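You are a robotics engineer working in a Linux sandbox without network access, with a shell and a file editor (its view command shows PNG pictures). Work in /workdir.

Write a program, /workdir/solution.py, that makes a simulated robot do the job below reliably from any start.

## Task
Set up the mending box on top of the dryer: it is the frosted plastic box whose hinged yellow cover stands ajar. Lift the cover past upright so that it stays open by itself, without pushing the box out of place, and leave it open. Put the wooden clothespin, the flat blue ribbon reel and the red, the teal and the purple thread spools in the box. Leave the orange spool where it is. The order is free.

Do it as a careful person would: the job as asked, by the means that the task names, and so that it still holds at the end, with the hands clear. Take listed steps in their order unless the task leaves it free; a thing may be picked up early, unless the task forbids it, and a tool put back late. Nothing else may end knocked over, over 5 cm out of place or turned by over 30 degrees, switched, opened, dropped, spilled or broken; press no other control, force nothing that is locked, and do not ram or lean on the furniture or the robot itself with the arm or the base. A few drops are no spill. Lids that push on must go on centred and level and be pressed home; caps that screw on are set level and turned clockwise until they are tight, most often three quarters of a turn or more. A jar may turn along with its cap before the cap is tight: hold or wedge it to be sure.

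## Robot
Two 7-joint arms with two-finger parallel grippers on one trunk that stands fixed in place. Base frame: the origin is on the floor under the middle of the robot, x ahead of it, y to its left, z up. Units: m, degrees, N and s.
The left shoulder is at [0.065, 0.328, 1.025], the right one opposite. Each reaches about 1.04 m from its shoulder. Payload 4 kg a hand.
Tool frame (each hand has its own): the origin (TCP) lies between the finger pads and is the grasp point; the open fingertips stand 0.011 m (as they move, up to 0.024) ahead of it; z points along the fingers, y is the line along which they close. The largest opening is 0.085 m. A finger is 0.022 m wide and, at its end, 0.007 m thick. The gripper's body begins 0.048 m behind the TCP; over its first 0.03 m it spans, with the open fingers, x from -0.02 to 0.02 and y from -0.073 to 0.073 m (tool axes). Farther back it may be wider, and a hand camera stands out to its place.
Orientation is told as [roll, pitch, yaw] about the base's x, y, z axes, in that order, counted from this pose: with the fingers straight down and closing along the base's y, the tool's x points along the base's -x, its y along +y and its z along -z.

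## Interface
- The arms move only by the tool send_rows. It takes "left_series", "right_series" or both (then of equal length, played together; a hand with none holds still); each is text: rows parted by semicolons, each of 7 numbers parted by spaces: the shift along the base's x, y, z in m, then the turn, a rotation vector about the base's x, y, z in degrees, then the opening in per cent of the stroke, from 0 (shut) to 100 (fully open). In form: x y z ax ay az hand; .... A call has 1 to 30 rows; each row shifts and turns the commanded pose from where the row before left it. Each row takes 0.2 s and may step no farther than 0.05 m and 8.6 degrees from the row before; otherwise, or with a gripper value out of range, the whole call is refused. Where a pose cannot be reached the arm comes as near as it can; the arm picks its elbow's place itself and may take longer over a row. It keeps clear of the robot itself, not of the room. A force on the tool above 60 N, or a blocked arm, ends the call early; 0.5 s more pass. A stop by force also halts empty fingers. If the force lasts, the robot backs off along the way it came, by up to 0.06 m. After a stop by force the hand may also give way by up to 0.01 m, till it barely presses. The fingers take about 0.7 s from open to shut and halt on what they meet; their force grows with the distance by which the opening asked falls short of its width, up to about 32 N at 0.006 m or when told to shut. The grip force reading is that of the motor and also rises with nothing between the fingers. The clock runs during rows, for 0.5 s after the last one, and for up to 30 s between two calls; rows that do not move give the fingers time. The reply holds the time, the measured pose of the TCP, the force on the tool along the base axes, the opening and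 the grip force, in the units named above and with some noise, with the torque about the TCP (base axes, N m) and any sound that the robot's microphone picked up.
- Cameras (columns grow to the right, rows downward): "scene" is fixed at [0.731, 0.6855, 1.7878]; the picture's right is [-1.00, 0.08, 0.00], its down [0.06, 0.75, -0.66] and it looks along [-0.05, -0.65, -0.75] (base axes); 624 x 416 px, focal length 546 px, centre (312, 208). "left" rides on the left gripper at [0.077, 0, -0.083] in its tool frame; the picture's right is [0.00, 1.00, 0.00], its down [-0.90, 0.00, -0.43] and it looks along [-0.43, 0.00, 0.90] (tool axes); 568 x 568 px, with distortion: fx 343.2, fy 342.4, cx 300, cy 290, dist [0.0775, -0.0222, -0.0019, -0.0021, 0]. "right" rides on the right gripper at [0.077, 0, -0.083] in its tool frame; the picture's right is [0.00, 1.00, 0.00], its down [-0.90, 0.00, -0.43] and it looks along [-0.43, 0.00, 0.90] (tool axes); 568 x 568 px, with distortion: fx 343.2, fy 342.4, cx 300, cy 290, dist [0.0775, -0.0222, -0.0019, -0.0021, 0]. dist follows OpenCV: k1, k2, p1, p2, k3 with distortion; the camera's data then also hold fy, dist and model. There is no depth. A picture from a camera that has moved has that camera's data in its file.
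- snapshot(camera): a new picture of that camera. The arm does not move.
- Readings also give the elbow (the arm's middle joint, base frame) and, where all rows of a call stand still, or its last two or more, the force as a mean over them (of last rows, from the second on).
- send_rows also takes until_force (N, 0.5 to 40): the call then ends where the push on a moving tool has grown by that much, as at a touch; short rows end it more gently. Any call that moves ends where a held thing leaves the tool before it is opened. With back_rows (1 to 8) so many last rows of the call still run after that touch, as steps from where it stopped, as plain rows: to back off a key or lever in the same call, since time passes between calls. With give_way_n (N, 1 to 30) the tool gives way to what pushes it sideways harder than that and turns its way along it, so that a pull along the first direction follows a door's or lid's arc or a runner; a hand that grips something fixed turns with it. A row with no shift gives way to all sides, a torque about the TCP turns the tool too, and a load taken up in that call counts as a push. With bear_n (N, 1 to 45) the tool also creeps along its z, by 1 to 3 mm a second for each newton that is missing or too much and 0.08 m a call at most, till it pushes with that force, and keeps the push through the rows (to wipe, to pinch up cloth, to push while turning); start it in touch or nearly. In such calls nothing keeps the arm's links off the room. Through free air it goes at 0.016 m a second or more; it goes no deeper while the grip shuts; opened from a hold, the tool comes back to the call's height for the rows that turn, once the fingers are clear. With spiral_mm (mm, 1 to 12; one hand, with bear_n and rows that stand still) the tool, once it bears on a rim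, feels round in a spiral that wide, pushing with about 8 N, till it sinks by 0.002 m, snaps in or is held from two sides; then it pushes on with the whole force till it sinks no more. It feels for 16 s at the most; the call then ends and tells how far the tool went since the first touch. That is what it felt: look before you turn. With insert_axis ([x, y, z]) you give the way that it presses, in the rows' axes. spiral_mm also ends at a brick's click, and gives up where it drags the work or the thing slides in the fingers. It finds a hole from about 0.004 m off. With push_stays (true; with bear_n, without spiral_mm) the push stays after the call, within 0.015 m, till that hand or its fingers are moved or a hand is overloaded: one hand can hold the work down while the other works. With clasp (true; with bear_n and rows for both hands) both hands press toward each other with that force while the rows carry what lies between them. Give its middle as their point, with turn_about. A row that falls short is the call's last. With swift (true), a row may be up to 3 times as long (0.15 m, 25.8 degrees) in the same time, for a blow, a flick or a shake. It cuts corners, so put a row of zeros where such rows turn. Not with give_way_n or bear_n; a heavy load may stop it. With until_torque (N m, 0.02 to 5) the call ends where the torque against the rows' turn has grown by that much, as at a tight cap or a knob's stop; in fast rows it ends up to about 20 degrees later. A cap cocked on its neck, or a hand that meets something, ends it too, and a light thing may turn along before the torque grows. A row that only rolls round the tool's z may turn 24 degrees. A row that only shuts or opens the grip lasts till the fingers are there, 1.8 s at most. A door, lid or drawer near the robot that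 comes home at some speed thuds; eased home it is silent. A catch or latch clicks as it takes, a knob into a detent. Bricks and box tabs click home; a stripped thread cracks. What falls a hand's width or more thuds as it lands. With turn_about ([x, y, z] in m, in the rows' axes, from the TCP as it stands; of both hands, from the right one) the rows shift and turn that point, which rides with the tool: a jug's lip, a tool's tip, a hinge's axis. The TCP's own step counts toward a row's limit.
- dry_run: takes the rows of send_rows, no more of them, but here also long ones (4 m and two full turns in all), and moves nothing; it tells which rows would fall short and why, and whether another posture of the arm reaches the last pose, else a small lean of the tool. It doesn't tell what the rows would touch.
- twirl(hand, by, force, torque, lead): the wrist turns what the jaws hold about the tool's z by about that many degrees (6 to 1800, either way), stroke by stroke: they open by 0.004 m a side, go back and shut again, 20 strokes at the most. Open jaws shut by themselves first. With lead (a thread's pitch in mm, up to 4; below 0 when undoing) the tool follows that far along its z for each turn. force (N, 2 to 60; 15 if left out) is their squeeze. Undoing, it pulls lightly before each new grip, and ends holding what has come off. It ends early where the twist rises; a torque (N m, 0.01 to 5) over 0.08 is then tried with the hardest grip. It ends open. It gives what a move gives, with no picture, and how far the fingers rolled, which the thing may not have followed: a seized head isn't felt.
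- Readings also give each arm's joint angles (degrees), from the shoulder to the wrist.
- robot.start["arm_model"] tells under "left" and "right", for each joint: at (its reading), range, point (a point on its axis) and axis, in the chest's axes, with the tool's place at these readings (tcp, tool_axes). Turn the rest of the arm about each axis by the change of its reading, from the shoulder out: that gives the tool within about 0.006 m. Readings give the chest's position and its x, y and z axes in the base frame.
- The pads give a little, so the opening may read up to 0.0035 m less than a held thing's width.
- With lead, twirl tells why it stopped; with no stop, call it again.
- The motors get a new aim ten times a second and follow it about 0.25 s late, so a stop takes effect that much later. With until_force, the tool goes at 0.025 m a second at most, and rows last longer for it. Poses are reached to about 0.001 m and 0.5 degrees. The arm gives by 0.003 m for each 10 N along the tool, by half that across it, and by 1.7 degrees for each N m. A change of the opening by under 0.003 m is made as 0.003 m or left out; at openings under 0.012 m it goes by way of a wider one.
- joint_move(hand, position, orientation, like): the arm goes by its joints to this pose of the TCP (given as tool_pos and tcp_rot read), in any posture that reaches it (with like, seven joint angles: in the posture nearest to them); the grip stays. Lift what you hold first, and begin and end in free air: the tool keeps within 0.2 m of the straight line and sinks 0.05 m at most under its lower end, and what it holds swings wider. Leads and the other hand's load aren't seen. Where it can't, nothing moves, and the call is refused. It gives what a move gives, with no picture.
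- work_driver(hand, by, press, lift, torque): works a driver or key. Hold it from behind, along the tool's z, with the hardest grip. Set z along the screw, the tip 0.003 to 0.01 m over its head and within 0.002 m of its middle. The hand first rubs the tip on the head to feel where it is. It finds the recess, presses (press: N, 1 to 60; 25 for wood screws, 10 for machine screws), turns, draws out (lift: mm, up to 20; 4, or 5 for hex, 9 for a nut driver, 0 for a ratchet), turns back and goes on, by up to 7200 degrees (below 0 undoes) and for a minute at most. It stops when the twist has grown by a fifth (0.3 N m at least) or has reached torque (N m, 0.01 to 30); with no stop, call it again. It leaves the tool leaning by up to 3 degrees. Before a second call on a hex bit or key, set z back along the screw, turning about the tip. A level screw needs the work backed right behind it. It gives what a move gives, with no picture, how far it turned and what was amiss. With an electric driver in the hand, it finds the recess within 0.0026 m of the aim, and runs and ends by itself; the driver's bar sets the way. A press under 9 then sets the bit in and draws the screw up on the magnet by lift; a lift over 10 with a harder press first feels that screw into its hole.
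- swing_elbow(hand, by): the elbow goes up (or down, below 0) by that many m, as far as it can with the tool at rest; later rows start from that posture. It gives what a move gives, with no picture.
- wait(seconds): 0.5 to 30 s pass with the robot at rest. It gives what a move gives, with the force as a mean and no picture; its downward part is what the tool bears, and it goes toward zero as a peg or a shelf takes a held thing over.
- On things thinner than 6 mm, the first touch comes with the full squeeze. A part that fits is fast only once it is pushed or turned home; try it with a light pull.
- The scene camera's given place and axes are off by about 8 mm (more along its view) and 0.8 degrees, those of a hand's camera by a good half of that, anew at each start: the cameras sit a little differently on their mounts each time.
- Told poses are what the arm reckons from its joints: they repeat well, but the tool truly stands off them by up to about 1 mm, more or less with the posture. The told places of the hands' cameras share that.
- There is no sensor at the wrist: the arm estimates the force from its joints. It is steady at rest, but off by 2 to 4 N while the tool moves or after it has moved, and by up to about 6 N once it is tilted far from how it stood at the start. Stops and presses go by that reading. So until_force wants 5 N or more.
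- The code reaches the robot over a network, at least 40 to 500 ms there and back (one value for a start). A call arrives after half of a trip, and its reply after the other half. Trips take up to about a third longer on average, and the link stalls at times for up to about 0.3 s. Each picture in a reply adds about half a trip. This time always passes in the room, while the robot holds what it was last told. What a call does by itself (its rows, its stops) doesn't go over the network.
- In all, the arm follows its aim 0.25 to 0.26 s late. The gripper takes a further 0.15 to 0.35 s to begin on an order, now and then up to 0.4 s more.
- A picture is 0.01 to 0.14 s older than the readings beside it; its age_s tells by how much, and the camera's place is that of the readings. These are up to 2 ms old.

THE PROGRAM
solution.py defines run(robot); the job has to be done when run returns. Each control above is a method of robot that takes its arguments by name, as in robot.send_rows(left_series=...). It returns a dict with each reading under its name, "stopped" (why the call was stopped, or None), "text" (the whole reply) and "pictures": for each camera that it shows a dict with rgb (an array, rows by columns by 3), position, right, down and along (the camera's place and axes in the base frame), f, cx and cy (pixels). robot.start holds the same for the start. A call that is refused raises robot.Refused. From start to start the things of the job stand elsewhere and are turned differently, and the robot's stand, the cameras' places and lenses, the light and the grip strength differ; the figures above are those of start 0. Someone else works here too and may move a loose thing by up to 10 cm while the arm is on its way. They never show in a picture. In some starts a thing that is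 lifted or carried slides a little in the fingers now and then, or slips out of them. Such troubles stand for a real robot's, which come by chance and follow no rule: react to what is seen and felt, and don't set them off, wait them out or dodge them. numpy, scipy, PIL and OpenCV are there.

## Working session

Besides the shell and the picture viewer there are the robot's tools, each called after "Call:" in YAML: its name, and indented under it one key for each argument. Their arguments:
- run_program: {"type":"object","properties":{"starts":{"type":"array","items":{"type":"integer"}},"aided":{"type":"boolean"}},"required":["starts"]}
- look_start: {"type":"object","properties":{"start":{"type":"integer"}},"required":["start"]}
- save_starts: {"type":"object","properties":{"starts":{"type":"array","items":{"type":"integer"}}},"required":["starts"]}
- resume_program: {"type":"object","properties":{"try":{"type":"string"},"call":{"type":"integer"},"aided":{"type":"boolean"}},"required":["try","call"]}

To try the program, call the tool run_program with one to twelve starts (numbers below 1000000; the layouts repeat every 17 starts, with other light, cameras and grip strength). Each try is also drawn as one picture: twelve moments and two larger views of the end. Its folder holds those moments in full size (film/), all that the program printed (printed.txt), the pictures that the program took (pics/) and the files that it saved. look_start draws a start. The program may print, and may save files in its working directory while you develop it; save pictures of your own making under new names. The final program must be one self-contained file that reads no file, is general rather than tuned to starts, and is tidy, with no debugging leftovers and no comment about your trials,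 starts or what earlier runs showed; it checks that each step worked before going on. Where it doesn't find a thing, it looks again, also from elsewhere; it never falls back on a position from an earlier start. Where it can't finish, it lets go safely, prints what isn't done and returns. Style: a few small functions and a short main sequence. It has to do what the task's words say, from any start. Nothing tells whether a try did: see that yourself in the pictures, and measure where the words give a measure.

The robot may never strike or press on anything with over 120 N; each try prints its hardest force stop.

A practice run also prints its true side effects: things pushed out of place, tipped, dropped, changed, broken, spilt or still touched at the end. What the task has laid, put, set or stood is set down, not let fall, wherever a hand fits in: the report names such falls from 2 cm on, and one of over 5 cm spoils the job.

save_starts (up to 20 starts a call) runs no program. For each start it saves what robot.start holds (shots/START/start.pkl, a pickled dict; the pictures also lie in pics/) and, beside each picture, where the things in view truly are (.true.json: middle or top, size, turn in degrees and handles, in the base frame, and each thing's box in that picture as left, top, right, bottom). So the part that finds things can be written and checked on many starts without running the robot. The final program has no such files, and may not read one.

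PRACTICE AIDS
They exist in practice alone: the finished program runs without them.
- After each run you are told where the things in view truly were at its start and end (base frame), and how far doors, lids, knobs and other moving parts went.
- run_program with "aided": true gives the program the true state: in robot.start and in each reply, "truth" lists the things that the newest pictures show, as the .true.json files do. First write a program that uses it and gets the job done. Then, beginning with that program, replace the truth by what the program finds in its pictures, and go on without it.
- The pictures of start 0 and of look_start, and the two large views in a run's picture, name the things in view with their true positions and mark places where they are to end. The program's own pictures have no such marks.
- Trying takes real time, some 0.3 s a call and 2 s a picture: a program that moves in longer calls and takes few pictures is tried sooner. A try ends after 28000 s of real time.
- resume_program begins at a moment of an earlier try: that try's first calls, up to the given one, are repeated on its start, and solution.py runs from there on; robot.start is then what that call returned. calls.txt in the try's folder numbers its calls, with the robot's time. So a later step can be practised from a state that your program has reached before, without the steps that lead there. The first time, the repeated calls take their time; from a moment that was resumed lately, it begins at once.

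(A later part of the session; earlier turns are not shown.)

Call:
run_program:
  starts: [3995,3997,3998,3999,4000,4002,4003,4004,4008,4009,4010,4021]

```text
start 3995: the program ran to its end; ended at 409 s after 153 calls; force stops 0; side effects: none; picture: runs/019_start3995/film.png
truly, at the start (base frame, m): freezer box lid middle [0.856, 0.12, 1.105], turned to 28.8 degrees (shut 0.0, open 125.0); clothespin middle [0.802, -0.182, 0.983], turned 136.0 degrees; freezer box middle [0.85, 0.12, 1.025], turned -90.0 degrees; ribbon reel middle [0.73, 0.052, 0.99], turned 158.0 degrees; thread spool middle [0.819, 0.317, 1.002], turned 148.0 degrees; thread spool middle [0.9, -0.206, 1.002], turned -45.0 degrees; thread spool middle [0.686, 0.13, 1.002], turned -52.0 degrees; dryer chime key middle [0.553, -0.196, 0.873], slid to -0.0 (shut 0.0, open 0.002); dryer power key middle [0.553, 0.174, 0.851], slid to -0.0 (shut 0.0, open 0.002); dryer low heat key middle [0.553, -0.139, 0.873], slid to -0.0 (shut 0.0, open 0.002); washer chime key middle [0.553, 0.54, 0.873], slid to -0.0 (shut 0.0, open 0.002); dryer program dial middle [0.546, 0.091, 0.902], turned to 0.0 degrees (shut 0.0, open 315.0); dryer more dry key middle [0.553, -0.082, 0.873], slid to -0.0 (shut 0.0, open 0.002); washer soak key middle [0.553, 0.597, 0.873], slid to -0.0 (shut 0.0, open 0.002); washer hot key middle [0.553, 0.654, 0.873], slid to -0.0 (shut 0.0, open 0.002)
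truly, at the end (base frame, m): freezer box lid middle [0.943, 0.12, 1.131], turned to 117.7 degrees (shut 0.0, open 125.0); freezer box middle [0.851, 0.12, 1.025], turned -90.0 degrees; ribbon reel middle [0.856, 0.12, 0.994], turned 177.0 degrees; thread spool middle [0.836, 0.113, 1.026], turned 152.0 degrees; thread spool middle [0.88, 0.072, 1.006], turned -37.0 degrees; thread spool middle [0.873, 0.111, 1.026], turned -40.0 degrees; dryer chime key middle [0.553, -0.196, 0.873], slid to -0.0 (shut 0.0, open 0.002); washer chime key middle [0.553, 0.54, 0.873], slid to -0.0 (shut 0.0, open 0.002)
truly, parts that move: freezer box lid turns from 0 (shut) to 125 (open) degrees: 28.8 at the start, 28.8 to 117.7 on the way, 117.7 at the end; dryer chime key slides from 0 (shut) to 2 (open) mm: -0 at the start, -0 to -0 on the way, -0 at the end; dryer power key slides from 0 (shut) to 2 (open) mm: -0 at the start, -0 to -0 on the way, -0 at the end; dryer low heat key slides from 0 (shut) to 2 (open) mm: -0 at the start, -0 to -0 on the way, -0 at the end; washer chime key slides from 0 (shut) to 2 (open) mm: -0 at the start, -0 to -0 on the way, -0 at the end; dryer program dial turns from 0 (shut) to 315 (open) degrees: 0 at the start, 0 to 0 on the way, 0 at the end; dryer more dry key slides from 0 (shut) to 2 (open) mm: -0 at the start, -0 to -0 on the way, -0 at the end; washer soak key slides from 0 (shut) to 2 (open) mm: -0 at the start, -0 to -0 on the way, -0 at the end
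Trouble: the clothespin slipped out of the fingers
Done.

start 3997: the program ran to its end; ended at 369 s after 139 calls; force stops 0; side effects: none; picture: runs/019_start3997/film.png
truly, at the start (base frame, m): freezer box lid middle [0.856, 0.12, 1.105], turned to 28.8 degrees (shut 0.0, open 125.0); clothespin middle [0.68, 0.186, 0.983], turned -29.0 degrees; freezer box middle [0.85, 0.12, 1.025], turned -90.0 degrees; ribbon reel middle [0.939, -0.065, 0.99], turned -108.0 degrees; thread spool middle [0.699, 0.27, 1.002], turned -68.0 degrees; thread spool middle [0.745, -0.125, 1.002], turned -126.0 degrees; thread spool middle [0.886, 0.369, 1.002], turned -36.0 degrees; dryer chime key middle [0.553, -0.196, 0.873], slid to -0.0 (shut 0.0, open 0.002); clothespin jaw middle [0.681, 0.188, 0.991], turned to -0.0 degrees (shut 0.0, open 16.0); dryer power key middle [0.553, 0.174, 0.851], slid to -0.0 (shut 0.0, open 0.002); dryer low heat key middle [0.553, -0.139, 0.873], slid to -0.0 (shut 0.0, open 0.002); washer chime key middle [0.553, 0.54, 0.873], slid to -0.0 (shut 0.0, open 0.002); dryer program dial middle [0.546, 0.091, 0.902], turned to 0.0 degrees (shut 0.0, open 315.0); dryer more dry key middle [0.553, -0.082, 0.873], slid to -0.0 (shut 0.0, open 0.002); washer soak key middle [0.553, 0.597, 0.873], slid to -0.0 (shut 0.0, open 0.002); washer hot key middle [0.553, 0.654, 0.873], slid to -0.0 (shut 0.0, open 0.002)
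truly, at the end (base frame, m): freezer box lid middle [0.944, 0.12, 1.13], turned to 118.8 degrees (shut 0.0, open 125.0); freezer box middle [0.851, 0.12, 1.025], turned -90.0 degrees; ribbon reel middle [0.855, 0.121, 0.994], turned -60.0 degrees; thread spool middle [0.834, 0.113, 1.026], turned -67.0 degrees; thread spool middle [0.882, 0.072, 1.006], turned -132.0 degrees; thread spool middle [0.872, 0.11, 1.026], turned -49.0 degrees; dryer chime key middle [0.553, -0.196, 0.873], slid to -0.0 (shut 0.0, open 0.002); washer chime key middle [0.553, 0.54, 0.873], slid to -0.0 (shut 0.0, open 0.002)
truly, parts that move: freezer box lid turns from 0 (shut) to 125 (open) degrees: 28.8 at the start, 28.8 to 118.8 on the way, 118.8 at the end; dryer chime key slides from 0 (shut) to 2 (open) mm: -0 at the start, -0 to -0 on the way, -0 at the end; clothespin jaw turns from 0 (shut) to 16 (open) degrees: -0 at the start, -0 to -0 on the way, -0 at the end; dryer power key slides from 0 (shut) to 2 (open) mm: -0 at the start, -0 to -0 on the way, -0 at the end; dryer low heat key slides from 0 (shut) to 2 (open) mm: -0 at the start, -0 to -0 on the way, -0 at the end; washer chime key slides from 0 (shut) to 2 (open) mm: -0 at the start, -0 to -0 on the way, -0 at the end; dryer program dial turns from 0 (shut) to 315 (open) degrees: 0 at the start, 0 to 0 on the way, 0 at the end; dryer more dry key slides from 0 (shut) to 2 (open) mm: -0 at the start, -0 to -0 on the way, -0 at the end
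Done.

start 3998: the program ran to its end; ended at 374 s after 140 calls; force stops 0; side effects: none; picture: runs/019_start3998/film.png
truly, at the start (base frame, m): freezer box lid middle [0.856, 0.07, 1.105], turned to 28.8 degrees (shut 0.0, open 125.0); clothespin middle [0.708, 0.138, 0.983], turned -86.0 degrees; freezer box middle [0.85, 0.07, 1.025], turned -90.0 degrees; ribbon reel middle [0.986, -0.277, 0.99], turned 124.0 degrees; thread spool middle [0.842, 0.288, 1.002], turned -65.0 degrees; thread spool middle [0.752, 0.039, 1.002], turned 66.0 degrees; thread spool middle [0.699, 0.039, 1.002], turned -101.0 degrees; dryer chime key middle [0.553, -0.246, 0.873], slid to -0.0 (shut 0.0, open 0.002); dryer low heat key middle [0.553, -0.189, 0.873], slid to -0.0 (shut 0.0, open 0.002); washer chime key middle [0.553, 0.49, 0.873], slid to -0.0 (shut 0.0, open 0.002); dryer more dry key middle [0.553, -0.132, 0.873], slid to -0.0 (shut 0.0, open 0.002); washer soak key middle [0.553, 0.547, 0.873], slid to -0.0 (shut 0.0, open 0.002); dryer power key middle [0.553, 0.124, 0.851], slid to -0.0 (shut 0.0, open 0.002); dryer program dial middle [0.546, 0.041, 0.902], turned to 0.0 degrees (shut 0.0, open 315.0); washer hot key middle [0.553, 0.604, 0.873], slid to -0.0 (shut 0.0, open 0.002); clothespin jaw middle [0.71, 0.138, 0.991], turned to -0.0 degrees (shut 0.0, open 16.0)
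truly, at the end (base frame, m): freezer box lid middle [0.946, 0.07, 1.13], turned to 120.2 degrees (shut 0.0, open 125.0); clothespin middle [0.868, 0.092, 1.007], turned -82.0 degrees; freezer box middle [0.852, 0.07, 1.025], turned -90.0 degrees; ribbon reel middle [0.859, 0.073, 0.994], turned 177.0 degrees; thread spool middle [0.838, 0.062, 1.026], turned -76.0 degrees; thread spool middle [0.882, 0.026, 1.006], turned 34.0 degrees; thread spool middle [0.878, 0.068, 1.026], turned -95.0 degrees; dryer chime key middle [0.553, -0.246, 0.873], slid to -0.0 (shut 0.0, open 0.002); dryer low heat key middle [0.553, -0.189, 0.873], slid to -0.0 (shut 0.0, open 0.002)
truly, parts that move: freezer box lid turns from 0 (shut) to 125 (open) degrees: 28.8 at the start, 28.8 to 120.2 on the way, 120.2 at the end; dryer chime key slides from 0 (shut) to 2 (open) mm: -0 at the start, -0 to -0 on the way, -0 at the end; dryer low heat key slides from 0 (shut) to 2 (open) mm: -0 at the start, -0 to -0 on the way, -0 at the end; washer chime key slides from 0 (shut) to 2 (open) mm: -0 at the start, -0 to -0 on the way, -0 at the end; dryer more dry key slides from 0 (shut) to 2 (open) mm: -0 at the start, -0 to -0 on the way, -0 at the end; washer soak key slides from 0 (shut) to 2 (open) mm: -0 at the start, -0 to -0 on the way, -0 at the end; dryer power key slides from 0 (shut) to 2 (open) mm: -0 at the start, -0 to -0 on the way, -0 at the end; dryer program dial turns from 0 (shut) to 315 (open) degrees: 0 at the start, 0 to 0 on the way, 0 at the end
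Done.

start 3999: the program ran to its end; ended at 410 s after 138 calls; force stops 0; side effects: none; picture: runs/019_start3999/film.png
truly, at the start (base frame, m): freezer box lid middle [0.867, 0.01, 1.105], turned to 28.8 degrees (shut 0.0, open 125.0); clothespin middle [0.641, -0.074, 0.983], turned -38.0 degrees; freezer box middle [0.863, 0.014, 1.025], turned -135.0 degrees; ribbon reel middle [0.756, -0.22, 0.99], turned 54.0 degrees; thread spool middle [0.812, 0.197, 1.002], turned 103.0 degrees; thread spool middle [0.8, -0.273, 1.002], turned 9.0 degrees; thread spool middle [0.948, 0.098, 1.002], turned 158.0 degrees; clothespin jaw middle [0.643, -0.072, 0.991], turned to -0.0 degrees (shut 0.0, open 16.0); dryer program dial middle [0.627, 0.209, 0.902], turned to 0.0 degrees (shut 0.0, open 315.0); dryer more dry key middle [0.51, 0.081, 0.873], slid to -0.0 (shut 0.0, open 0.002); dryer start key middle [0.569, 0.14, 0.851], slid to -0.0 (shut 0.0, open 0.002); dryer low heat key middle [0.47, 0.041, 0.873], slid to -0.0 (shut 0.0, open 0.002); dryer chime key middle [0.429, 0.001, 0.873], slid to -0.0 (shut 0.0, open 0.002); dryer power key middle [0.691, 0.262, 0.851], slid to -0.0 (shut 0.0, open 0.002)
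truly, at the end (base frame, m): freezer box lid middle [0.934, -0.059, 1.131], turned to 118.3 degrees (shut 0.0, open 125.0); clothespin middle [0.875, -0.017, 1.007], turned 55.0 degrees; freezer box middle [0.869, 0.006, 1.025], turned -135.0 degrees; ribbon reel middle [0.884, 0.0, 0.994], turned 50.0 degrees; thread spool middle [0.85, -0.031, 1.011], turned 88.0 degrees; thread spool middle [0.903, -0.006, 1.026], turned 16.0 degrees; thread spool middle [0.875, 0.018, 1.026], turned 162.0 degrees; dryer program dial middle [0.627, 0.209, 0.902], turned to 0.0 degrees (shut 0.0, open 315.0)
truly, parts that move: freezer box lid turns from 0 (shut) to 125 (open) degrees: 28.8 at the start, 28.8 to 118.3 on the way, 118.3 at the end; clothespin jaw turns from 0 (shut) to 16 (open) degrees: -0 at the start, -0 to 0.1 on the way, -0 at the end; dryer program dial turns from 0 (shut) to 315 (open) degrees: 0 at the start, 0 to 0 on the way, 0 at the end; dryer more dry key slides from 0 (shut) to 2 (open) mm: -0 at the start, -0 to -0 on the way, -0 at the end; dryer start key slides from 0 (shut) to 2 (open) mm: -0 at the start, -0 to -0 on the way, -0 at the end; dryer low heat key slides from 0 (shut) to 2 (open) mm: -0 at the start, -0 to -0 on the way, -0 at the end; dryer chime key slides from 0 (shut) to 2 (open) mm: -0 at the start, -0 to -0 on the way, -0 at the end; dryer power key slides from 0 (shut) to 2 (open) mm: -0 at the start, -0 to -0 on the way, -0 at the end
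Done.

start 4000: the program ran to its end; ended at 488 s after 173 calls; force stops 0; side effects: none; picture: runs/019_start4000/film.png
truly, at the start (base frame, m): freezer box lid middle [0.796, 0.01, 1.105], turned to 28.8 degrees (shut 0.0, open 125.0); clothespin middle [0.725, 0.17, 0.983], turned -59.0 degrees; freezer box middle [0.792, 0.014, 1.025], turned -135.0 degrees; ribbon reel middle [0.828, -0.269, 0.99], turned -52.0 degrees; thread spool middle [0.904, 0.221, 1.002], turned 32.0 degrees; thread spool middle [0.798, -0.187, 1.002], turned -39.0 degrees; thread spool middle [0.965, 0.057, 1.002], turned 24.0 degrees; dryer program dial middle [0.556, 0.209, 0.902], turned to 0.0 degrees (shut 0.0, open 315.0); dryer start key middle [0.498, 0.14, 0.851], slid to -0.0 (shut 0.0, open 0.002); dryer more dry key middle [0.439, 0.081, 0.873], slid to -0.0 (shut 0.0, open 0.002); dryer power key middle [0.62, 0.262, 0.851], slid to -0.0 (shut 0.0, open 0.002); dryer low heat key middle [0.399, 0.041, 0.873], slid to -0.0 (shut 0.0, open 0.002); clothespin jaw middle [0.727, 0.172, 0.991], turned to -0.0 degrees (shut 0.0, open 16.0)
truly, at the end (base frame, m): freezer box lid middle [0.858, -0.052, 1.13], turned to 118.7 degrees (shut 0.0, open 125.0); freezer box middle [0.792, 0.014, 1.025], turned -135.0 degrees; ribbon reel middle [0.791, 0.018, 0.994], turned -43.0 degrees; thread spool middle [0.779, 0.038, 1.026], turned 2.0 degrees; thread spool middle [0.847, 0.028, 1.006], turned 8.0 degrees; thread spool middle [0.806, 0.009, 1.026], turned 41.0 degrees; dryer program dial middle [0.556, 0.209, 0.902], turned to 0.0 degrees (shut 0.0, open 315.0)
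truly, parts that move: freezer box lid turns from 0 (shut) to 125 (open) degrees: 28.8 at the start, 28.8 to 118.7 on the way, 118.7 at the end; dryer program dial turns from 0 (shut) to 315 (open) degrees: 0 at the start, 0 to 0 on the way, 0 at the end; dryer start key slides from 0 (shut) to 2 (open) mm: -0 at the start, -0 to -0 on the way, -0 at the end; dryer more dry key slides from 0 (shut) to 2 (open) mm: -0 at the start, -0 to -0 on the way, -0 at the end; dryer power key slides from 0 (shut) to 2 (open) mm: -0 at the start, -0 to -0 on the way, -0 at the end; dryer low heat key slides from 0 (shut) to 2 (open) mm: -0 at the start, -0 to -0 on the way, -0 at the end; clothespin jaw turns from 0 (shut) to 16 (open) degrees: -0 at the start, -0 to -0 on the way, -0 at the end
Done.

start 4002: the program ran to its end; ended at 392 s after 139 calls; force stops 0; side effects: none; picture: runs/019_start4002/film.png
truly, at the start (base frame, m): freezer box lid middle [0.856, 0.12, 1.105], turned to 28.8 degrees (shut 0.0, open 125.0); clothespin middle [0.913, -0.021, 0.983], turned -97.0 degrees; freezer box middle [0.85, 0.12, 1.025], turned -90.0 degrees; ribbon reel middle [1.05, -0.191, 0.99], turned 135.0 degrees; thread spool middle [0.724, 0.171, 1.002], turned -118.0 degrees; thread spool middle [0.743, -0.106, 1.002], turned -165.0 degrees; thread spool middle [0.946, 0.35, 1.002], turned 170.0 degrees; dryer chime key middle [0.553, -0.196, 0.873], slid to -0.0 (shut 0.0, open 0.002); dryer low heat key middle [0.553, -0.139, 0.873], slid to -0.0 (shut 0.0, open 0.002); dryer program dial middle [0.546, 0.091, 0.902], turned to 0.0 degrees (shut 0.0, open 315.0); dryer more dry key middle [0.553, -0.082, 0.873], slid to -0.0 (shut 0.0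, open 0.002); washer soak key middle [0.553, 0.597, 0.873], slid to -0.0 (shut 0.0, open 0.002); washer hot key middle [0.553, 0.654, 0.873], slid to -0.0 (shut 0.0, open 0.002)
truly, at the end (base frame, m): freezer box lid middle [0.944, 0.12, 1.13], turned to 118.8 degrees (shut 0.0, open 125.0); freezer box middle [0.851, 0.12, 1.025], turned -90.0 degrees; ribbon reel middle [0.856, 0.121, 0.994], turned 169.0 degrees; thread spool middle [0.837, 0.113, 1.026], turned -111.0 degrees; thread spool middle [0.882, 0.074, 1.006], turned -166.0 degrees; thread spool middle [0.873, 0.114, 1.026], turned 155.0 degrees; dryer chime key middle [0.553, -0.196, 0.873], slid to -0.0 (shut 0.0, open 0.002)
truly, parts that move: freezer box lid turns from 0 (shut) to 125 (open) degrees: 28.8 at the start, 28.8 to 118.8 on the way, 118.8 at the end; dryer chime key slides from 0 (shut) to 2 (open) mm: -0 at the start, -0 to -0 on the way, -0 at the end; dryer low heat key slides from 0 (shut) to 2 (open) mm: -0 at the start, -0 to -0 on the way, -0 at the end; dryer program dial turns from 0 (shut) to 315 (open) degrees: 0 at the start, 0 to 0 on the way, 0 at the end; dryer more dry key slides from 0 (shut) to 2 (open) mm: -0 at the start, -0 to -0 on the way, -0 at the end; washer soak key slides from 0 (shut) to 2 (open) mm: -0 at the start, -0 to -0 on the way, -0 at the end; washer hot key slides from 0 (shut) to 2 (open) mm: -0 at the start, -0 to -0 on the way, -0 at the end; clothespin jaw turns from 0 (shut) to 16 (open) degrees: -0 at the start, -0 to -0 on the way, -0 at the end
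Done.

start 4003: the program ran to its end; ended at 383 s after 140 calls; force stops 0; side effects: none; picture: runs/019_start4003/film.png
truly, at the start (base frame, m): freezer box lid middle [0.856, 0.07, 1.105], turned to 28.8 degrees (shut 0.0, open 125.0); clothespin middle [0.76, -0.252, 0.983], turned 20.0 degrees; freezer box middle [0.85, 0.07, 1.025], turned -90.0 degrees; ribbon reel middle [0.956, -0.248, 0.99], turned -59.0 degrees; thread spool middle [0.874, 0.314, 1.002], turned -48.0 degrees; thread spool middle [0.884, -0.099, 1.002], turned 100.0 degrees; thread spool middle [0.762, 0.282, 1.002], turned -44.0 degrees; dryer chime key middle [0.553, -0.246, 0.873], slid to -0.0 (shut 0.0, open 0.002); dryer low heat key middle [0.553, -0.189, 0.873], slid to -0.0 (shut 0.0, open 0.002); washer chime key middle [0.553, 0.49, 0.873], slid to -0.0 (shut 0.0, open 0.002); dryer more dry key middle [0.553, -0.132, 0.873], slid to -0.0 (shut 0.0, open 0.002); washer soak key middle [0.553, 0.547, 0.873], slid to -0.0 (shut 0.0, open 0.002); dryer power key middle [0.553, 0.124, 0.851], slid to -0.0 (shut 0.0, open 0.002); dryer program dial middle [0.546, 0.041, 0.902], turned to 0.0 degrees (shut 0.0, open 315.0); washer hot key middle [0.553, 0.604, 0.873], slid to -0.0 (shut 0.0, open 0.002); clothespin jaw middle [0.759, -0.25, 0.991], turned to -0.0 degrees (shut 0.0, open 16.0)
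truly, at the end (base frame, m): freezer box lid middle [0.944, 0.07, 1.131], turned to 118.3 degrees (shut 0.0, open 125.0); clothespin middle [0.85, 0.089, 1.007], turned 94.0 degrees; freezer box middle [0.852, 0.07, 1.025], turned -90.0 degrees; ribbon reel middle [0.859, 0.071, 0.994], turned -13.0 degrees; thread spool middle [0.838, 0.064, 1.026], turned -60.0 degrees; thread spool middle [0.88, 0.021, 1.006], turned 115.0 degrees; thread spool middle [0.875, 0.059, 1.026], turned -53.0 degrees; dryer chime key middle [0.553, -0.246, 0.873], slid to -0.0 (shut 0.0, open 0.002); dryer low heat key middle [0.553, -0.189, 0.873], slid to -0.0 (shut 0.0, open 0.002)
truly, parts that move: freezer box lid turns from 0 (shut) to 125 (open) degrees: 28.8 at the start, 28.8 to 118.3 on the way, 118.3 at the end; dryer chime key slides from 0 (shut) to 2 (open) mm: -0 at the start, -0 to -0 on the way, -0 at the end; dryer low heat key slides from 0 (shut) to 2 (open) mm: -0 at the start, -0 to -0 on the way, -0 at the end; washer chime key slides from 0 (shut) to 2 (open) mm: -0 at the start, -0 to -0 on the way, -0 at the end; dryer more dry key slides from 0 (shut) to 2 (open) mm: -0 at the start, -0 to -0 on the way, -0 at the end; washer soak key slides from 0 (shut) to 2 (open) mm: -0 at the start, -0 to -0 on the way, -0 at the end; dryer power key slides from 0 (shut) to 2 (open) mm: -0 at the start, -0 to -0 on the way, -0 at the end; dryer program dial turns from 0 (shut) to 315 (open) degrees: 0 at the start, 0 to 0 on the way, 0 at the end
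Done.

start 4004: the program ran to its end; ended at 570 s after 205 calls; force stops 0; side effects: none; picture: runs/019_start4004/film.png
truly, at the start (base frame, m): freezer box lid middle [0.856, 0.07, 1.105], turned to 28.8 degrees (shut 0.0, open 125.0); clothespin middle [0.753, 0.139, 0.983], turned 153.0 degrees; freezer box middle [0.85, 0.07, 1.025], turned -90.0 degrees; ribbon reel middle [0.855, -0.206, 0.99], turned -146.0 degrees; thread spool middle [0.979, 0.053, 1.002], turned -17.0 degrees; thread spool middle [0.746, -0.102, 1.002], turned 9.0 degrees; thread spool middle [0.877, 0.233, 1.002], turned 33.0 degrees; dryer chime key middle [0.553, -0.246, 0.873], slid to -0.0 (shut 0.0, open 0.002); dryer low heat key middle [0.553, -0.189, 0.873], slid to -0.0 (shut 0.0, open 0.002); washer chime key middle [0.553, 0.49, 0.873], slid to -0.0 (shut 0.0, open 0.002); dryer more dry key middle [0.553, -0.132, 0.873], slid to -0.0 (shut 0.0, open 0.002); washer soak key middle [0.553, 0.547, 0.873], slid to -0.0 (shut 0.0, open 0.002); dryer power key middle [0.553, 0.124, 0.851], slid to -0.0 (shut 0.0, open 0.002); dryer program dial middle [0.546, 0.041, 0.902], turned to 0.0 degrees (shut 0.0, open 315.0); washer hot key middle [0.553, 0.604, 0.873], slid to -0.0 (shut 0.0, open 0.002); dryer start key middle [0.553, -0.049, 0.851], slid to -0.0 (shut 0.0, open 0.002)
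truly, at the end (base frame, m): freezer box lid middle [0.945, 0.071, 1.131], turned to 117.9 degrees (shut 0.0, open 125.0); clothespin middle [0.868, 0.095, 1.007], turned 98.0 degrees; freezer box middle [0.853, 0.072, 1.025], turned -90.0 degrees; ribbon reel middle [0.861, 0.073, 0.994], turned -124.0 degrees; thread spool middle [0.842, 0.068, 1.026], turned -23.0 degrees; thread spool middle [0.884, 0.022, 1.006], turned 8.0 degrees; thread spool middle [0.878, 0.06, 1.026], turned 26.0 degrees; dryer chime key middle [0.553, -0.246, 0.873], slid to -0.0 (shut 0.0, open 0.002); dryer low heat key middle [0.553, -0.189, 0.873], slid to -0.0 (shut 0.0, open 0.002)
truly, parts that move: freezer box lid turns from 0 (shut) to 125 (open) degrees: 28.8 at the start, 26.9 to 117.9 on the way, 117.9 at the end; dryer chime key slides from 0 (shut) to 2 (open) mm: -0 at the start, -0 to -0 on the way, -0 at the end; dryer low heat key slides from 0 (shut) to 2 (open) mm: -0 at the start, -0 to -0 on the way, -0 at the end; washer chime key slides from 0 (shut) to 2 (open) mm: -0 at the start, -0 to -0 on the way, -0 at the end; dryer more dry key slides from 0 (shut) to 2 (open) mm: -0 at the start, -0 to -0 on the way, -0 at the end; washer soak key slides from 0 (shut) to 2 (open) mm: -0 at the start, -0 to -0 on the way, -0 at the end; dryer power key slides from 0 (shut) to 2 (open) mm: -0 at the start, -0 to -0 on the way, -0 at the end; dryer program dial turns from 0 (shut) to 315 (open) degrees: 0 at the start, 0 to 0 on the way, 0 at the end
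Trouble: the fingers missed the clothespin
Done.

start 4008: the program ran to its end; ended at 444 s after 152 calls; force stops 0; side effects: none; picture: runs/019_start4008/film.png
truly, at the start (base frame, m): freezer box lid middle [0.796, 0.01, 1.105], turned to 28.8 degrees (shut 0.0, open 125.0); clothespin middle [0.624, -0.023, 0.983], turned -97.0 degrees; freezer box middle [0.792, 0.014, 1.025], turned -135.0 degrees; ribbon reel middle [0.566, -0.158, 0.99], turned -171.0 degrees; thread spool middle [0.984, -0.049, 1.002], turned 33.0 degrees; thread spool middle [0.465, -0.092, 1.002], turned -137.0 degrees; thread spool middle [0.723, 0.076, 1.002], turned 140.0 degrees; dryer program dial middle [0.556, 0.209, 0.902], turned to 0.0 degrees (shut 0.0, open 315.0); dryer start key middle [0.498, 0.14, 0.851], slid to -0.0 (shut 0.0, open 0.002); clothespin jaw middle [0.626, -0.023, 0.991], turned to -0.0 degrees (shut 0.0, open 16.0); dryer more dry key middle [0.439, 0.081, 0.873], slid to -0.0 (shut 0.0, open 0.002); dryer power key middle [0.62, 0.262, 0.851], slid to -0.0 (shut 0.0, open 0.002); dryer low heat key middle [0.399, 0.041, 0.873], slid to -0.0 (shut 0.0, open 0.002); dryer chime key middle [0.359, 0.001, 0.873], slid to -0.0 (shut 0.0, open 0.002); washer water valve middle [0.835, -0.623, 1.113], turned to 0.0 degrees (shut -90.0, open 0.0)
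truly, at the end (base frame, m): freezer box lid middle [0.858, -0.052, 1.13], turned to 118.7 degrees (shut 0.0, open 125.0); freezer box middle [0.792, 0.014, 1.025], turned -135.0 degrees; ribbon reel middle [0.799, 0.007, 0.994], turned -163.0 degrees; thread spool middle [0.788, 0.024, 1.026], turned -23.0 degrees; thread spool middle [0.849, 0.027, 1.006], turned -93.0 degrees; thread spool middle [0.816, 0.0, 1.026], turned 150.0 degrees; dryer program dial middle [0.556, 0.209, 0.902], turned to 0.0 degrees (shut 0.0, open 315.0)
truly, parts that move: freezer box lid turns from 0 (shut) to 125 (open) degrees: 28.8 at the start, 28.8 to 118.7 on the way, 118.7 at the end; dryer program dial turns from 0 (shut) to 315 (open) degrees: 0 at the start, 0 to 0 on the way, 0 at the end; dryer start key slides from 0 (shut) to 2 (open) mm: -0 at the start, -0 to -0 on the way, -0 at the end; clothespin jaw turns from 0 (shut) to 16 (open) degrees: -0 at the start, -0 to -0 on the way, -0 at the end; dryer more dry key slides from 0 (shut) to 2 (open) mm: -0 at the start, -0 to -0 on the way, -0 at the end; dryer power key slides from 0 (shut) to 2 (open) mm: -0 at the start, -0 to -0 on the way, -0 at the end; dryer low heat key slides from 0 (shut) to 2 (open) mm: -0 at the start, -0 to -0 on the way, -0 at the end; dryer chime key slides from 0 (shut) to 2 (open) mm: -0 at the start, -0 to -0 on the way, -0 at the end
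Trouble: the fingers missed the clothespin
Done.

start 4009: the program ran to its end; ended at 517 s after 157 calls; force stops 0; side effects: none; picture: runs/019_start4009/film.png
truly, at the start (base frame, m): freezer box lid middle [0.867, 0.081, 1.105], turned to 28.8 degrees (shut 0.0, open 125.0); freezer box middle [0.863, 0.085, 1.025], turned -135.0 degrees; ribbon reel middle [0.936, -0.17, 0.99], turned -42.0 degrees; thread spool middle [0.826, 0.287, 1.002], turned -175.0 degrees; thread spool middle [0.622, -0.144, 1.002], turned -66.0 degrees; thread spool middle [0.972, 0.03, 1.002], turned -93.0 degrees; dryer more dry key middle [0.51, 0.152, 0.873], slid to -0.0 (shut 0.0, open 0.002); dryer program dial middle [0.627, 0.28, 0.902], turned to 0.0 degrees (shut 0.0, open 315.0); dryer low heat key middle [0.47, 0.112, 0.873], slid to -0.0 (shut 0.0, open 0.002); dryer start key middle [0.569, 0.21, 0.851], slid to -0.0 (shut 0.0, open 0.002); dryer chime key middle [0.429, 0.071, 0.873], slid to -0.0 (shut 0.0, open 0.002); dryer power key middle [0.691, 0.333, 0.851], slid to -0.0 (shut 0.0, open 0.002); tap spout middle [0.589, -0.759, 1.13], turned to 0.0 degrees (shut 0.0, open 60.0); clothespin jaw middle [0.807, -0.062, 0.991], turned to -0.0 degrees (shut 0.0, open 16.0)
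truly, at the end (base frame, m): freezer box lid middle [0.928, 0.02, 1.131], turned to 117.8 degrees (shut 0.0, open 125.0); freezer box middle [0.864, 0.085, 1.025], turned -135.0 degrees; ribbon reel middle [0.873, 0.082, 0.994], turned -45.0 degrees; thread spool middle [0.856, 0.091, 1.026], turned -176.0 degrees; thread spool middle [0.928, 0.101, 1.006], turned -22.0 degrees; thread spool middle [0.891, 0.092, 1.026], turned -103.0 degrees; dryer program dial middle [0.627, 0.28, 0.902], turned to 0.0 degrees (shut 0.0, open 315.0); dryer more dry key middle [0.51, 0.152, 0.873], slid to -0.0 (shut 0.0, open 0.002); tap spout middle [0.589, -0.759, 1.13], turned to 0.0 degrees (shut 0.0, open 60.0)
truly, parts that move: freezer box lid turns from 0 (shut) to 125 (open) degrees: 28.8 at the start, 28.8 to 117.8 on the way, 117.8 at the end; dryer more dry key slides from 0 (shut) to 2 (open) mm: -0 at the start, -0 to -0 on the way, -0 at the end; dryer program dial turns from 0 (shut) to 315 (open) degrees: 0 at the start, 0 to 0 on the way, 0 at the end; dryer low heat key slides from 0 (shut) to 2 (open) mm: -0 at the start, -0 to -0 on the way, -0 at the end; dryer start key slides from 0 (shut) to 2 (open) mm: -0 at the start, -0 to -0 on the way, -0 at the end; dryer chime key slides from 0 (shut) to 2 (open) mm: -0 at the start, -0 to -0 on the way, -0 at the end; dryer power key slides from 0 (shut) to 2 (open) mm: -0 at the start, -0 to -0 on the way, -0 at the end; tap spout turns from 0 (shut) to 60 (open) degrees: 0 at the start, 0 to 0 on the way, 0 at the end
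Done.

start 4010: the program ran to its end; ended at 449 s after 157 calls; force stops 0; side effects: none; picture: runs/019_start4010/film.png
truly, at the start (base frame, m): freezer box lid middle [0.867, 0.01, 1.105], turned to 28.8 degrees (shut 0.0, open 125.0); clothespin middle [0.648, -0.19, 0.983], turned -90.0 degrees; freezer box middle [0.863, 0.014, 1.025], turned -135.0 degrees; ribbon reel middle [0.777, -0.373, 0.99], turned -103.0 degrees; thread spool middle [0.98, 0.136, 1.002], turned -90.0 degrees; thread spool middle [0.734, -0.051, 1.002], turned 106.0 degrees; thread spool middle [0.718, 0.1, 1.002], turned -18.0 degrees; clothespin jaw middle [0.651, -0.19, 0.991], turned to -0.0 degrees (shut 0.0, open 16.0); dryer program dial middle [0.627, 0.209, 0.902], turned to 0.0 degrees (shut 0.0, open 315.0); dryer more dry key middle [0.51, 0.081, 0.873], slid to -0.0 (shut 0.0, open 0.002); dryer start key middle [0.569, 0.14, 0.851], slid to -0.0 (shut 0.0, open 0.002); dryer low heat key middle [0.47, 0.041, 0.873], slid to -0.0 (shut 0.0, open 0.002); dryer chime key middle [0.429, 0.001, 0.873], slid to -0.0 (shut 0.0, open 0.002); dryer power key middle [0.691, 0.262, 0.851], slid to -0.0 (shut 0.0, open 0.002)
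truly, at the end (base frame, m): freezer box lid middle [0.929, -0.052, 1.131], turned to 118.2 degrees (shut 0.0, open 125.0); clothespin middle [0.865, -0.012, 1.007], turned -130.0 degrees; freezer box middle [0.863, 0.013, 1.025], turned -135.0 degrees; ribbon reel middle [0.882, 0.004, 0.994], turned -105.0 degrees; thread spool middle [0.847, -0.037, 1.006], turned -139.0 degrees; thread spool middle [0.903, 0.006, 1.026], turned 109.0 degrees; thread spool middle [0.869, 0.018, 1.026], turned -26.0 degrees
truly, parts that move: freezer box lid turns from 0 (shut) to 125 (open) degrees: 28.8 at the start, 28.8 to 118.2 on the way, 118.2 at the end; clothespin jaw turns from 0 (shut) to 16 (open) degrees: -0 at the start, -0 to -0 on the way, -0 at the end; dryer program dial turns from 0 (shut) to 315 (open) degrees: 0 at the start, 0 to 0 on the way, 0 at the end; dryer more dry key slides from 0 (shut) to 2 (open) mm: -0 at the start, -0 to -0 on the way, -0 at the end; dryer start key slides from 0 (shut) to 2 (open) mm: -0 at the start, -0 to -0 on the way, -0 at the end; dryer low heat key slides from 0 (shut) to 2 (open) mm: -0 at the start, -0 to -0 on the way, -0 at the end; dryer chime key slides from 0 (shut) to 2 (open) mm: -0 at the start, -0 to -0 on the way, -0 at the end; dryer power key slides from 0 (shut) to 2 (open) mm: -0 at the start, -0 to -0 on the way, -0 at the end
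Done.

start 4021: the program ran to its end; ended at 560 s after 196 calls; force stops 0; side effects: none; picture: runs/019_start4021/film.png
truly, at the start (base frame, m): freezer box lid middle [0.856, 0.07, 1.105], turned to 28.8 degrees (shut 0.0, open 125.0); clothespin middle [0.753, 0.139, 0.983], turned 153.0 degrees; freezer box middle [0.85, 0.07, 1.025], turned -90.0 degrees; ribbon reel middle [0.855, -0.206, 0.99], turned -146.0 degrees; thread spool middle [0.979, 0.053, 1.002], turned -17.0 degrees; thread spool middle [0.746, -0.102, 1.002], turned 9.0 degrees; thread spool middle [0.877, 0.233, 1.002], turned 33.0 degrees; dryer chime key middle [0.553, -0.246, 0.873], slid to -0.0 (shut 0.0, open 0.002); dryer low heat key middle [0.553, -0.189, 0.873], slid to -0.0 (shut 0.0, open 0.002); washer chime key middle [0.553, 0.49, 0.873], slid to -0.0 (shut 0.0, open 0.002); dryer more dry key middle [0.553, -0.132, 0.873], slid to -0.0 (shut 0.0, open 0.002); washer soak key middle [0.553, 0.547, 0.873], slid to -0.0 (shut 0.0, open 0.002); dryer power key middle [0.553, 0.124, 0.851], slid to -0.0 (shut 0.0, open 0.002); dryer program dial middle [0.546, 0.041, 0.902], turned to 0.0 degrees (shut 0.0, open 315.0); washer hot key middle [0.553, 0.604, 0.873], slid to -0.0 (shut 0.0, open 0.002); dryer start key middle [0.553, -0.049, 0.851], slid to -0.0 (shut 0.0, open 0.002)
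truly, at the end (base frame, m): freezer box lid middle [0.945, 0.072, 1.13], turned to 119.5 degrees (shut 0.0, open 125.0); clothespin middle [0.869, 0.094, 1.007], turned 93.0 degrees; freezer box middle [0.852, 0.072, 1.025], turned -90.0 degrees; ribbon reel middle [0.861, 0.074, 0.994], turned -121.0 degrees; thread spool middle [0.843, 0.068, 1.026], turned -22.0 degrees; thread spool middle [0.882, 0.026, 1.006], turned 0.0 degrees; thread spool middle [0.883, 0.068, 1.026], turned 22.0 degrees; dryer chime key middle [0.553, -0.246, 0.873], slid to -0.0 (shut 0.0, open 0.002); dryer low heat key middle [0.553, -0.189, 0.873], slid to -0.0 (shut 0.0, open 0.002)
truly, parts that move: freezer box lid turns from 0 (shut) to 125 (open) degrees: 28.8 at the start, 28.4 to 119.5 on the way, 119.5 at the end; dryer chime key slides from 0 (shut) to 2 (open) mm: -0 at the start, -0 to -0 on the way, -0 at the end; dryer low heat key slides from 0 (shut) to 2 (open) mm: -0 at the start, -0 to -0 on the way, -0 at the end; washer chime key slides from 0 (shut) to 2 (open) mm: -0 at the start, -0 to -0 on the way, -0 at the end; dryer more dry key slides from 0 (shut) to 2 (open) mm: -0 at the start, -0 to -0 on the way, -0 at the end; washer soak key slides from 0 (shut) to 2 (open) mm: -0 at the start, -0 to -0 on the way, -0 at the end; dryer power key slides from 0 (shut) to 2 (open) mm: -0 at the start, -0 to -0 on the way, -0 at the end; dryer program dial turns from 0 (shut) to 315 (open) degrees: 0 at the start, 0 to 0 on the way, 0 at the end
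Done.
```

```bash
cd /workdir; md5sum solution.py; wc -l solution.py; python3 dev/ends.py 019; ls dev/m1.png; ls; cat dev/ends.py
```

```text
c021d4d85c472ba898264e5578864494  solution.py
1363 solution.py
dev/m1.png
dev
pics
runs
shots
solution.py
start0
"""ends.py RUNPREFIX : the last hand-camera look into the box for each try -> dev/m1.png"""
import sys,glob,cv2,numpy as np
ims=[]
for d in sorted(glob.glob(f'/workdir/runs/{sys.argv[1]}*')):
    f=sorted(glob.glob(d+'/pics/*_left.png'))[-1]
    im=cv2.resize(cv2.imread(f)[170:430,170:430],(320,320),interpolation=cv2.INTER_CUBIC)
    cv2.putText(im,d.split('start')[-1],(5,22),0,.7,(0,0,255),2); ims.append(im)
while len(ims)%4: ims.append(ims[0]*0)
cv2.imwrite('/workdir/dev/m1.png',np.vstack([np.hstack(ims[i:i+4]) for i in range(0,len(ims),4)]))
```

View /workdir/dev/m1.png

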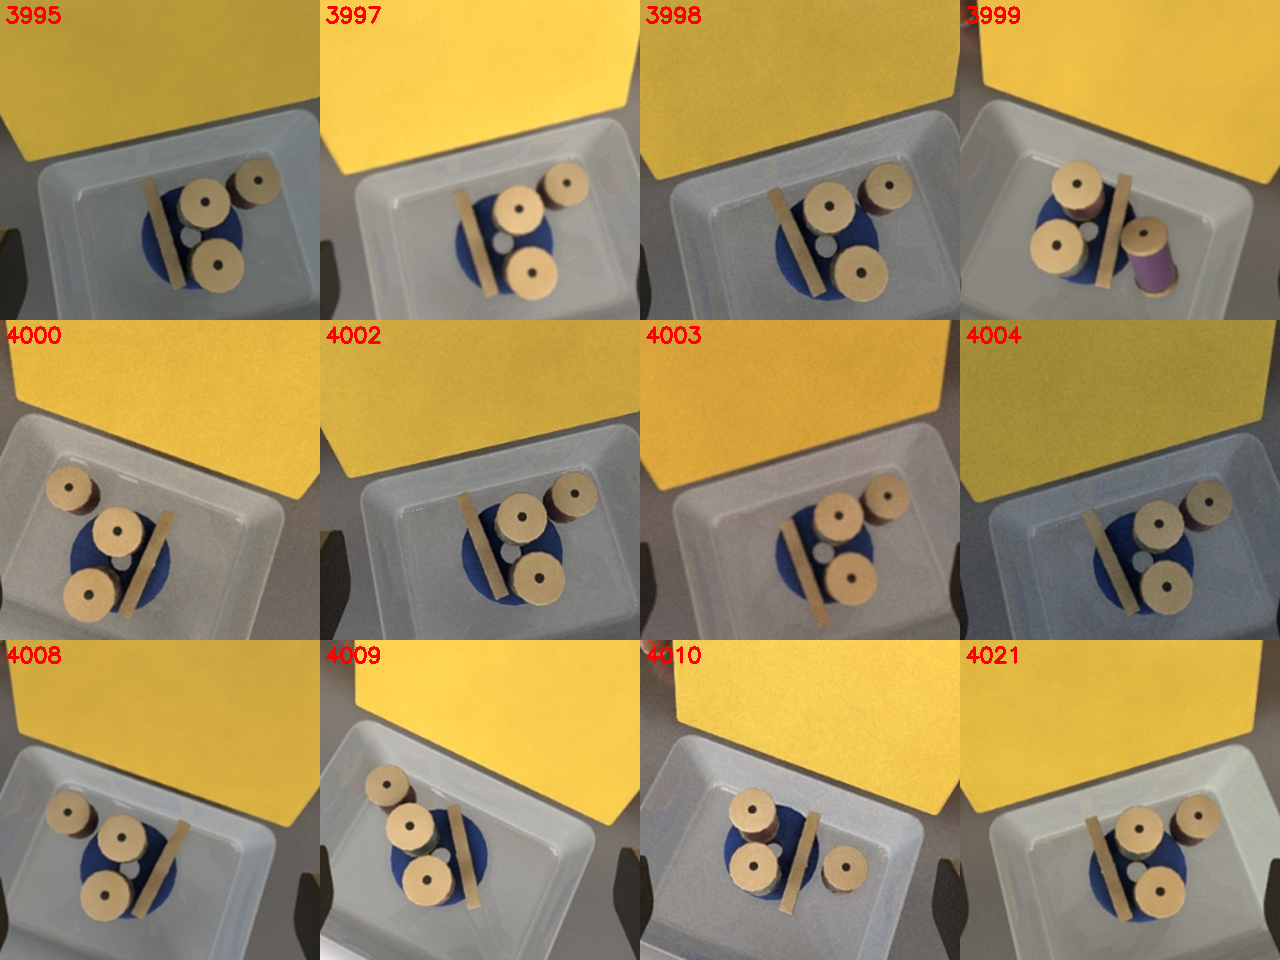

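```bash
cd /workdir; for d in runs/019*; do echo "== $d"; ls $d | tr '\n' ' '; echo; cat $d/printed.txt | tail -20; done
```

```text
== runs/019_start3995
calls.txt film film.png pics printed.txt solution.py 
Trouble: the clothespin slipped out of the fingers
Done.
== runs/019_start3997
calls.txt film film.png pics printed.txt solution.py 
Done.
== runs/019_start3998
calls.txt film film.png pics printed.txt solution.py 
Done.
== runs/019_start3999
calls.txt film film.png pics printed.txt solution.py 
Done.
== runs/019_start4000
calls.txt film film.png pics printed.txt solution.py 
Done.
== runs/019_start4002
calls.txt film film.png pics printed.txt solution.py 
Done.
== runs/019_start4003
calls.txt film film.png pics printed.txt solution.py 
Done.
== runs/019_start4004
calls.txt film film.png pics printed.txt solution.py 
Trouble: the fingers missed the clothespin
Done.
== runs/019_start4008
calls.txt film film.png pics printed.txt solution.py 
Trouble: the fingers missed the clothespin
Done.
== runs/019_start4009
calls.txt film film.png pics printed.txt solution.py 
Done.
== runs/019_start4010
calls.txt film film.png pics printed.txt solution.py 
Done.
== runs/019_start4021
calls.txt film film.png pics printed.txt solution.py 
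Done.
```

```bash
cd /workdir; md5sum solution.py runs/019*/solution.py; grep -nE "open\(|pickle|truth|imwrite|np\.save|np\.load" solution.py; python3 -m py_compile solution.py && echo compiles; rm -rf __pycache__; grep -n "#" solution.py | head -40
```

```text
c021d4d85c472ba898264e5578864494  solution.py
c021d4d85c472ba898264e5578864494  runs/019_start3995/solution.py
c021d4d85c472ba898264e5578864494  runs/019_start3997/solution.py
c021d4d85c472ba898264e5578864494  runs/019_start3998/solution.py
c021d4d85c472ba898264e5578864494  runs/019_start3999/solution.py
c021d4d85c472ba898264e5578864494  runs/019_start4000/solution.py
c021d4d85c472ba898264e5578864494  runs/019_start4002/solution.py
c021d4d85c472ba898264e5578864494  runs/019_start4003/solution.py
c021d4d85c472ba898264e5578864494  runs/019_start4004/solution.py
c021d4d85c472ba898264e5578864494  runs/019_start4008/solution.py
c021d4d85c472ba898264e5578864494  runs/019_start4009/solution.py
c021d4d85c472ba898264e5578864494  runs/019_start4010/solution.py
c021d4d85c472ba898264e5578864494  runs/019_start4021/solution.py
compiles
14:TOP = 0.98                  # height of the dryer's top
17:BOX_LEEWAY = 0.043          # how far the box may be drawn aside for a moment
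20:REEL_SEAT = 0.03            # how far from its middle the reel bears a thing
22:TOOL_LENGTH = 0.3095        # from the wrist to the grasp point
23:REACH = 0.734               # from the shoulder to the wrist
30:            (-0.14, 0.2)]   # places to look at for a missing thing, relative to the box
36:# ---------------------------------------------------------------- shapes
198:# ---------------------------------------------------------------- sight
201:        'purple': (277, 32, 0.11), 'wood': (38, 12, 0.16), 'yellow': (48, 14, 0.44)}   # hue, spread, saturation
233:    # The glossy top mirrors the cover and the cupboards in the hue of wood, but darker.
505:# ---------------------------------------------------------------- planning
734:# ---------------------------------------------------------------- the robot and its workplace
746:        self.keep_out = Solid((0.2, -0.6 * sign, 1), (0.36, 0.4, 1))   # where the other arm rests
802:            self.follow([(self.position + left, self.rotation)])   # ease off a touch too light for a stop
967:# ---------------------------------------------------------------- the job
```

View /workdir/runs/019_start3999/film.png

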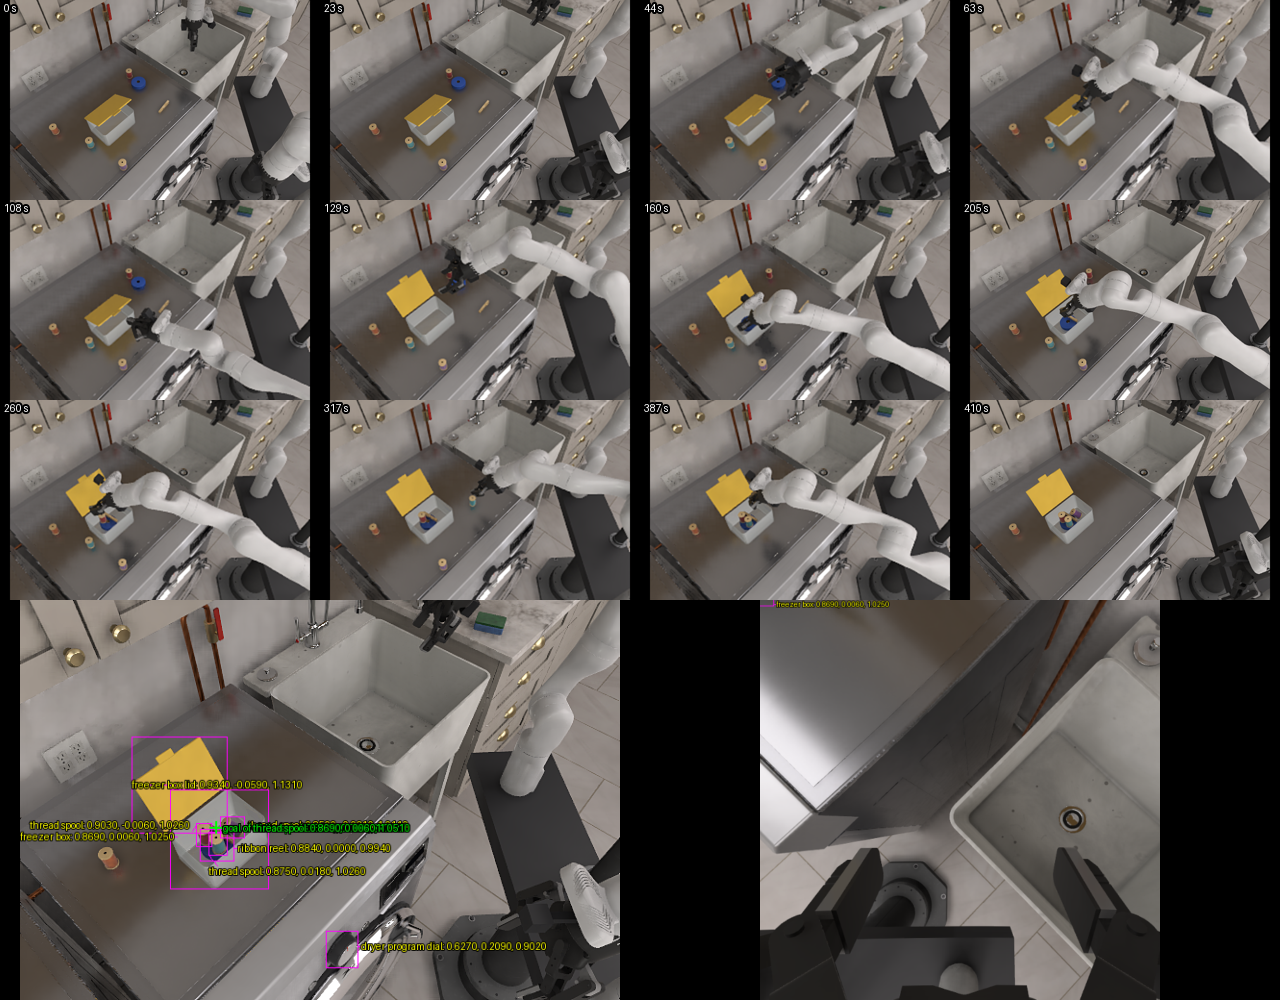

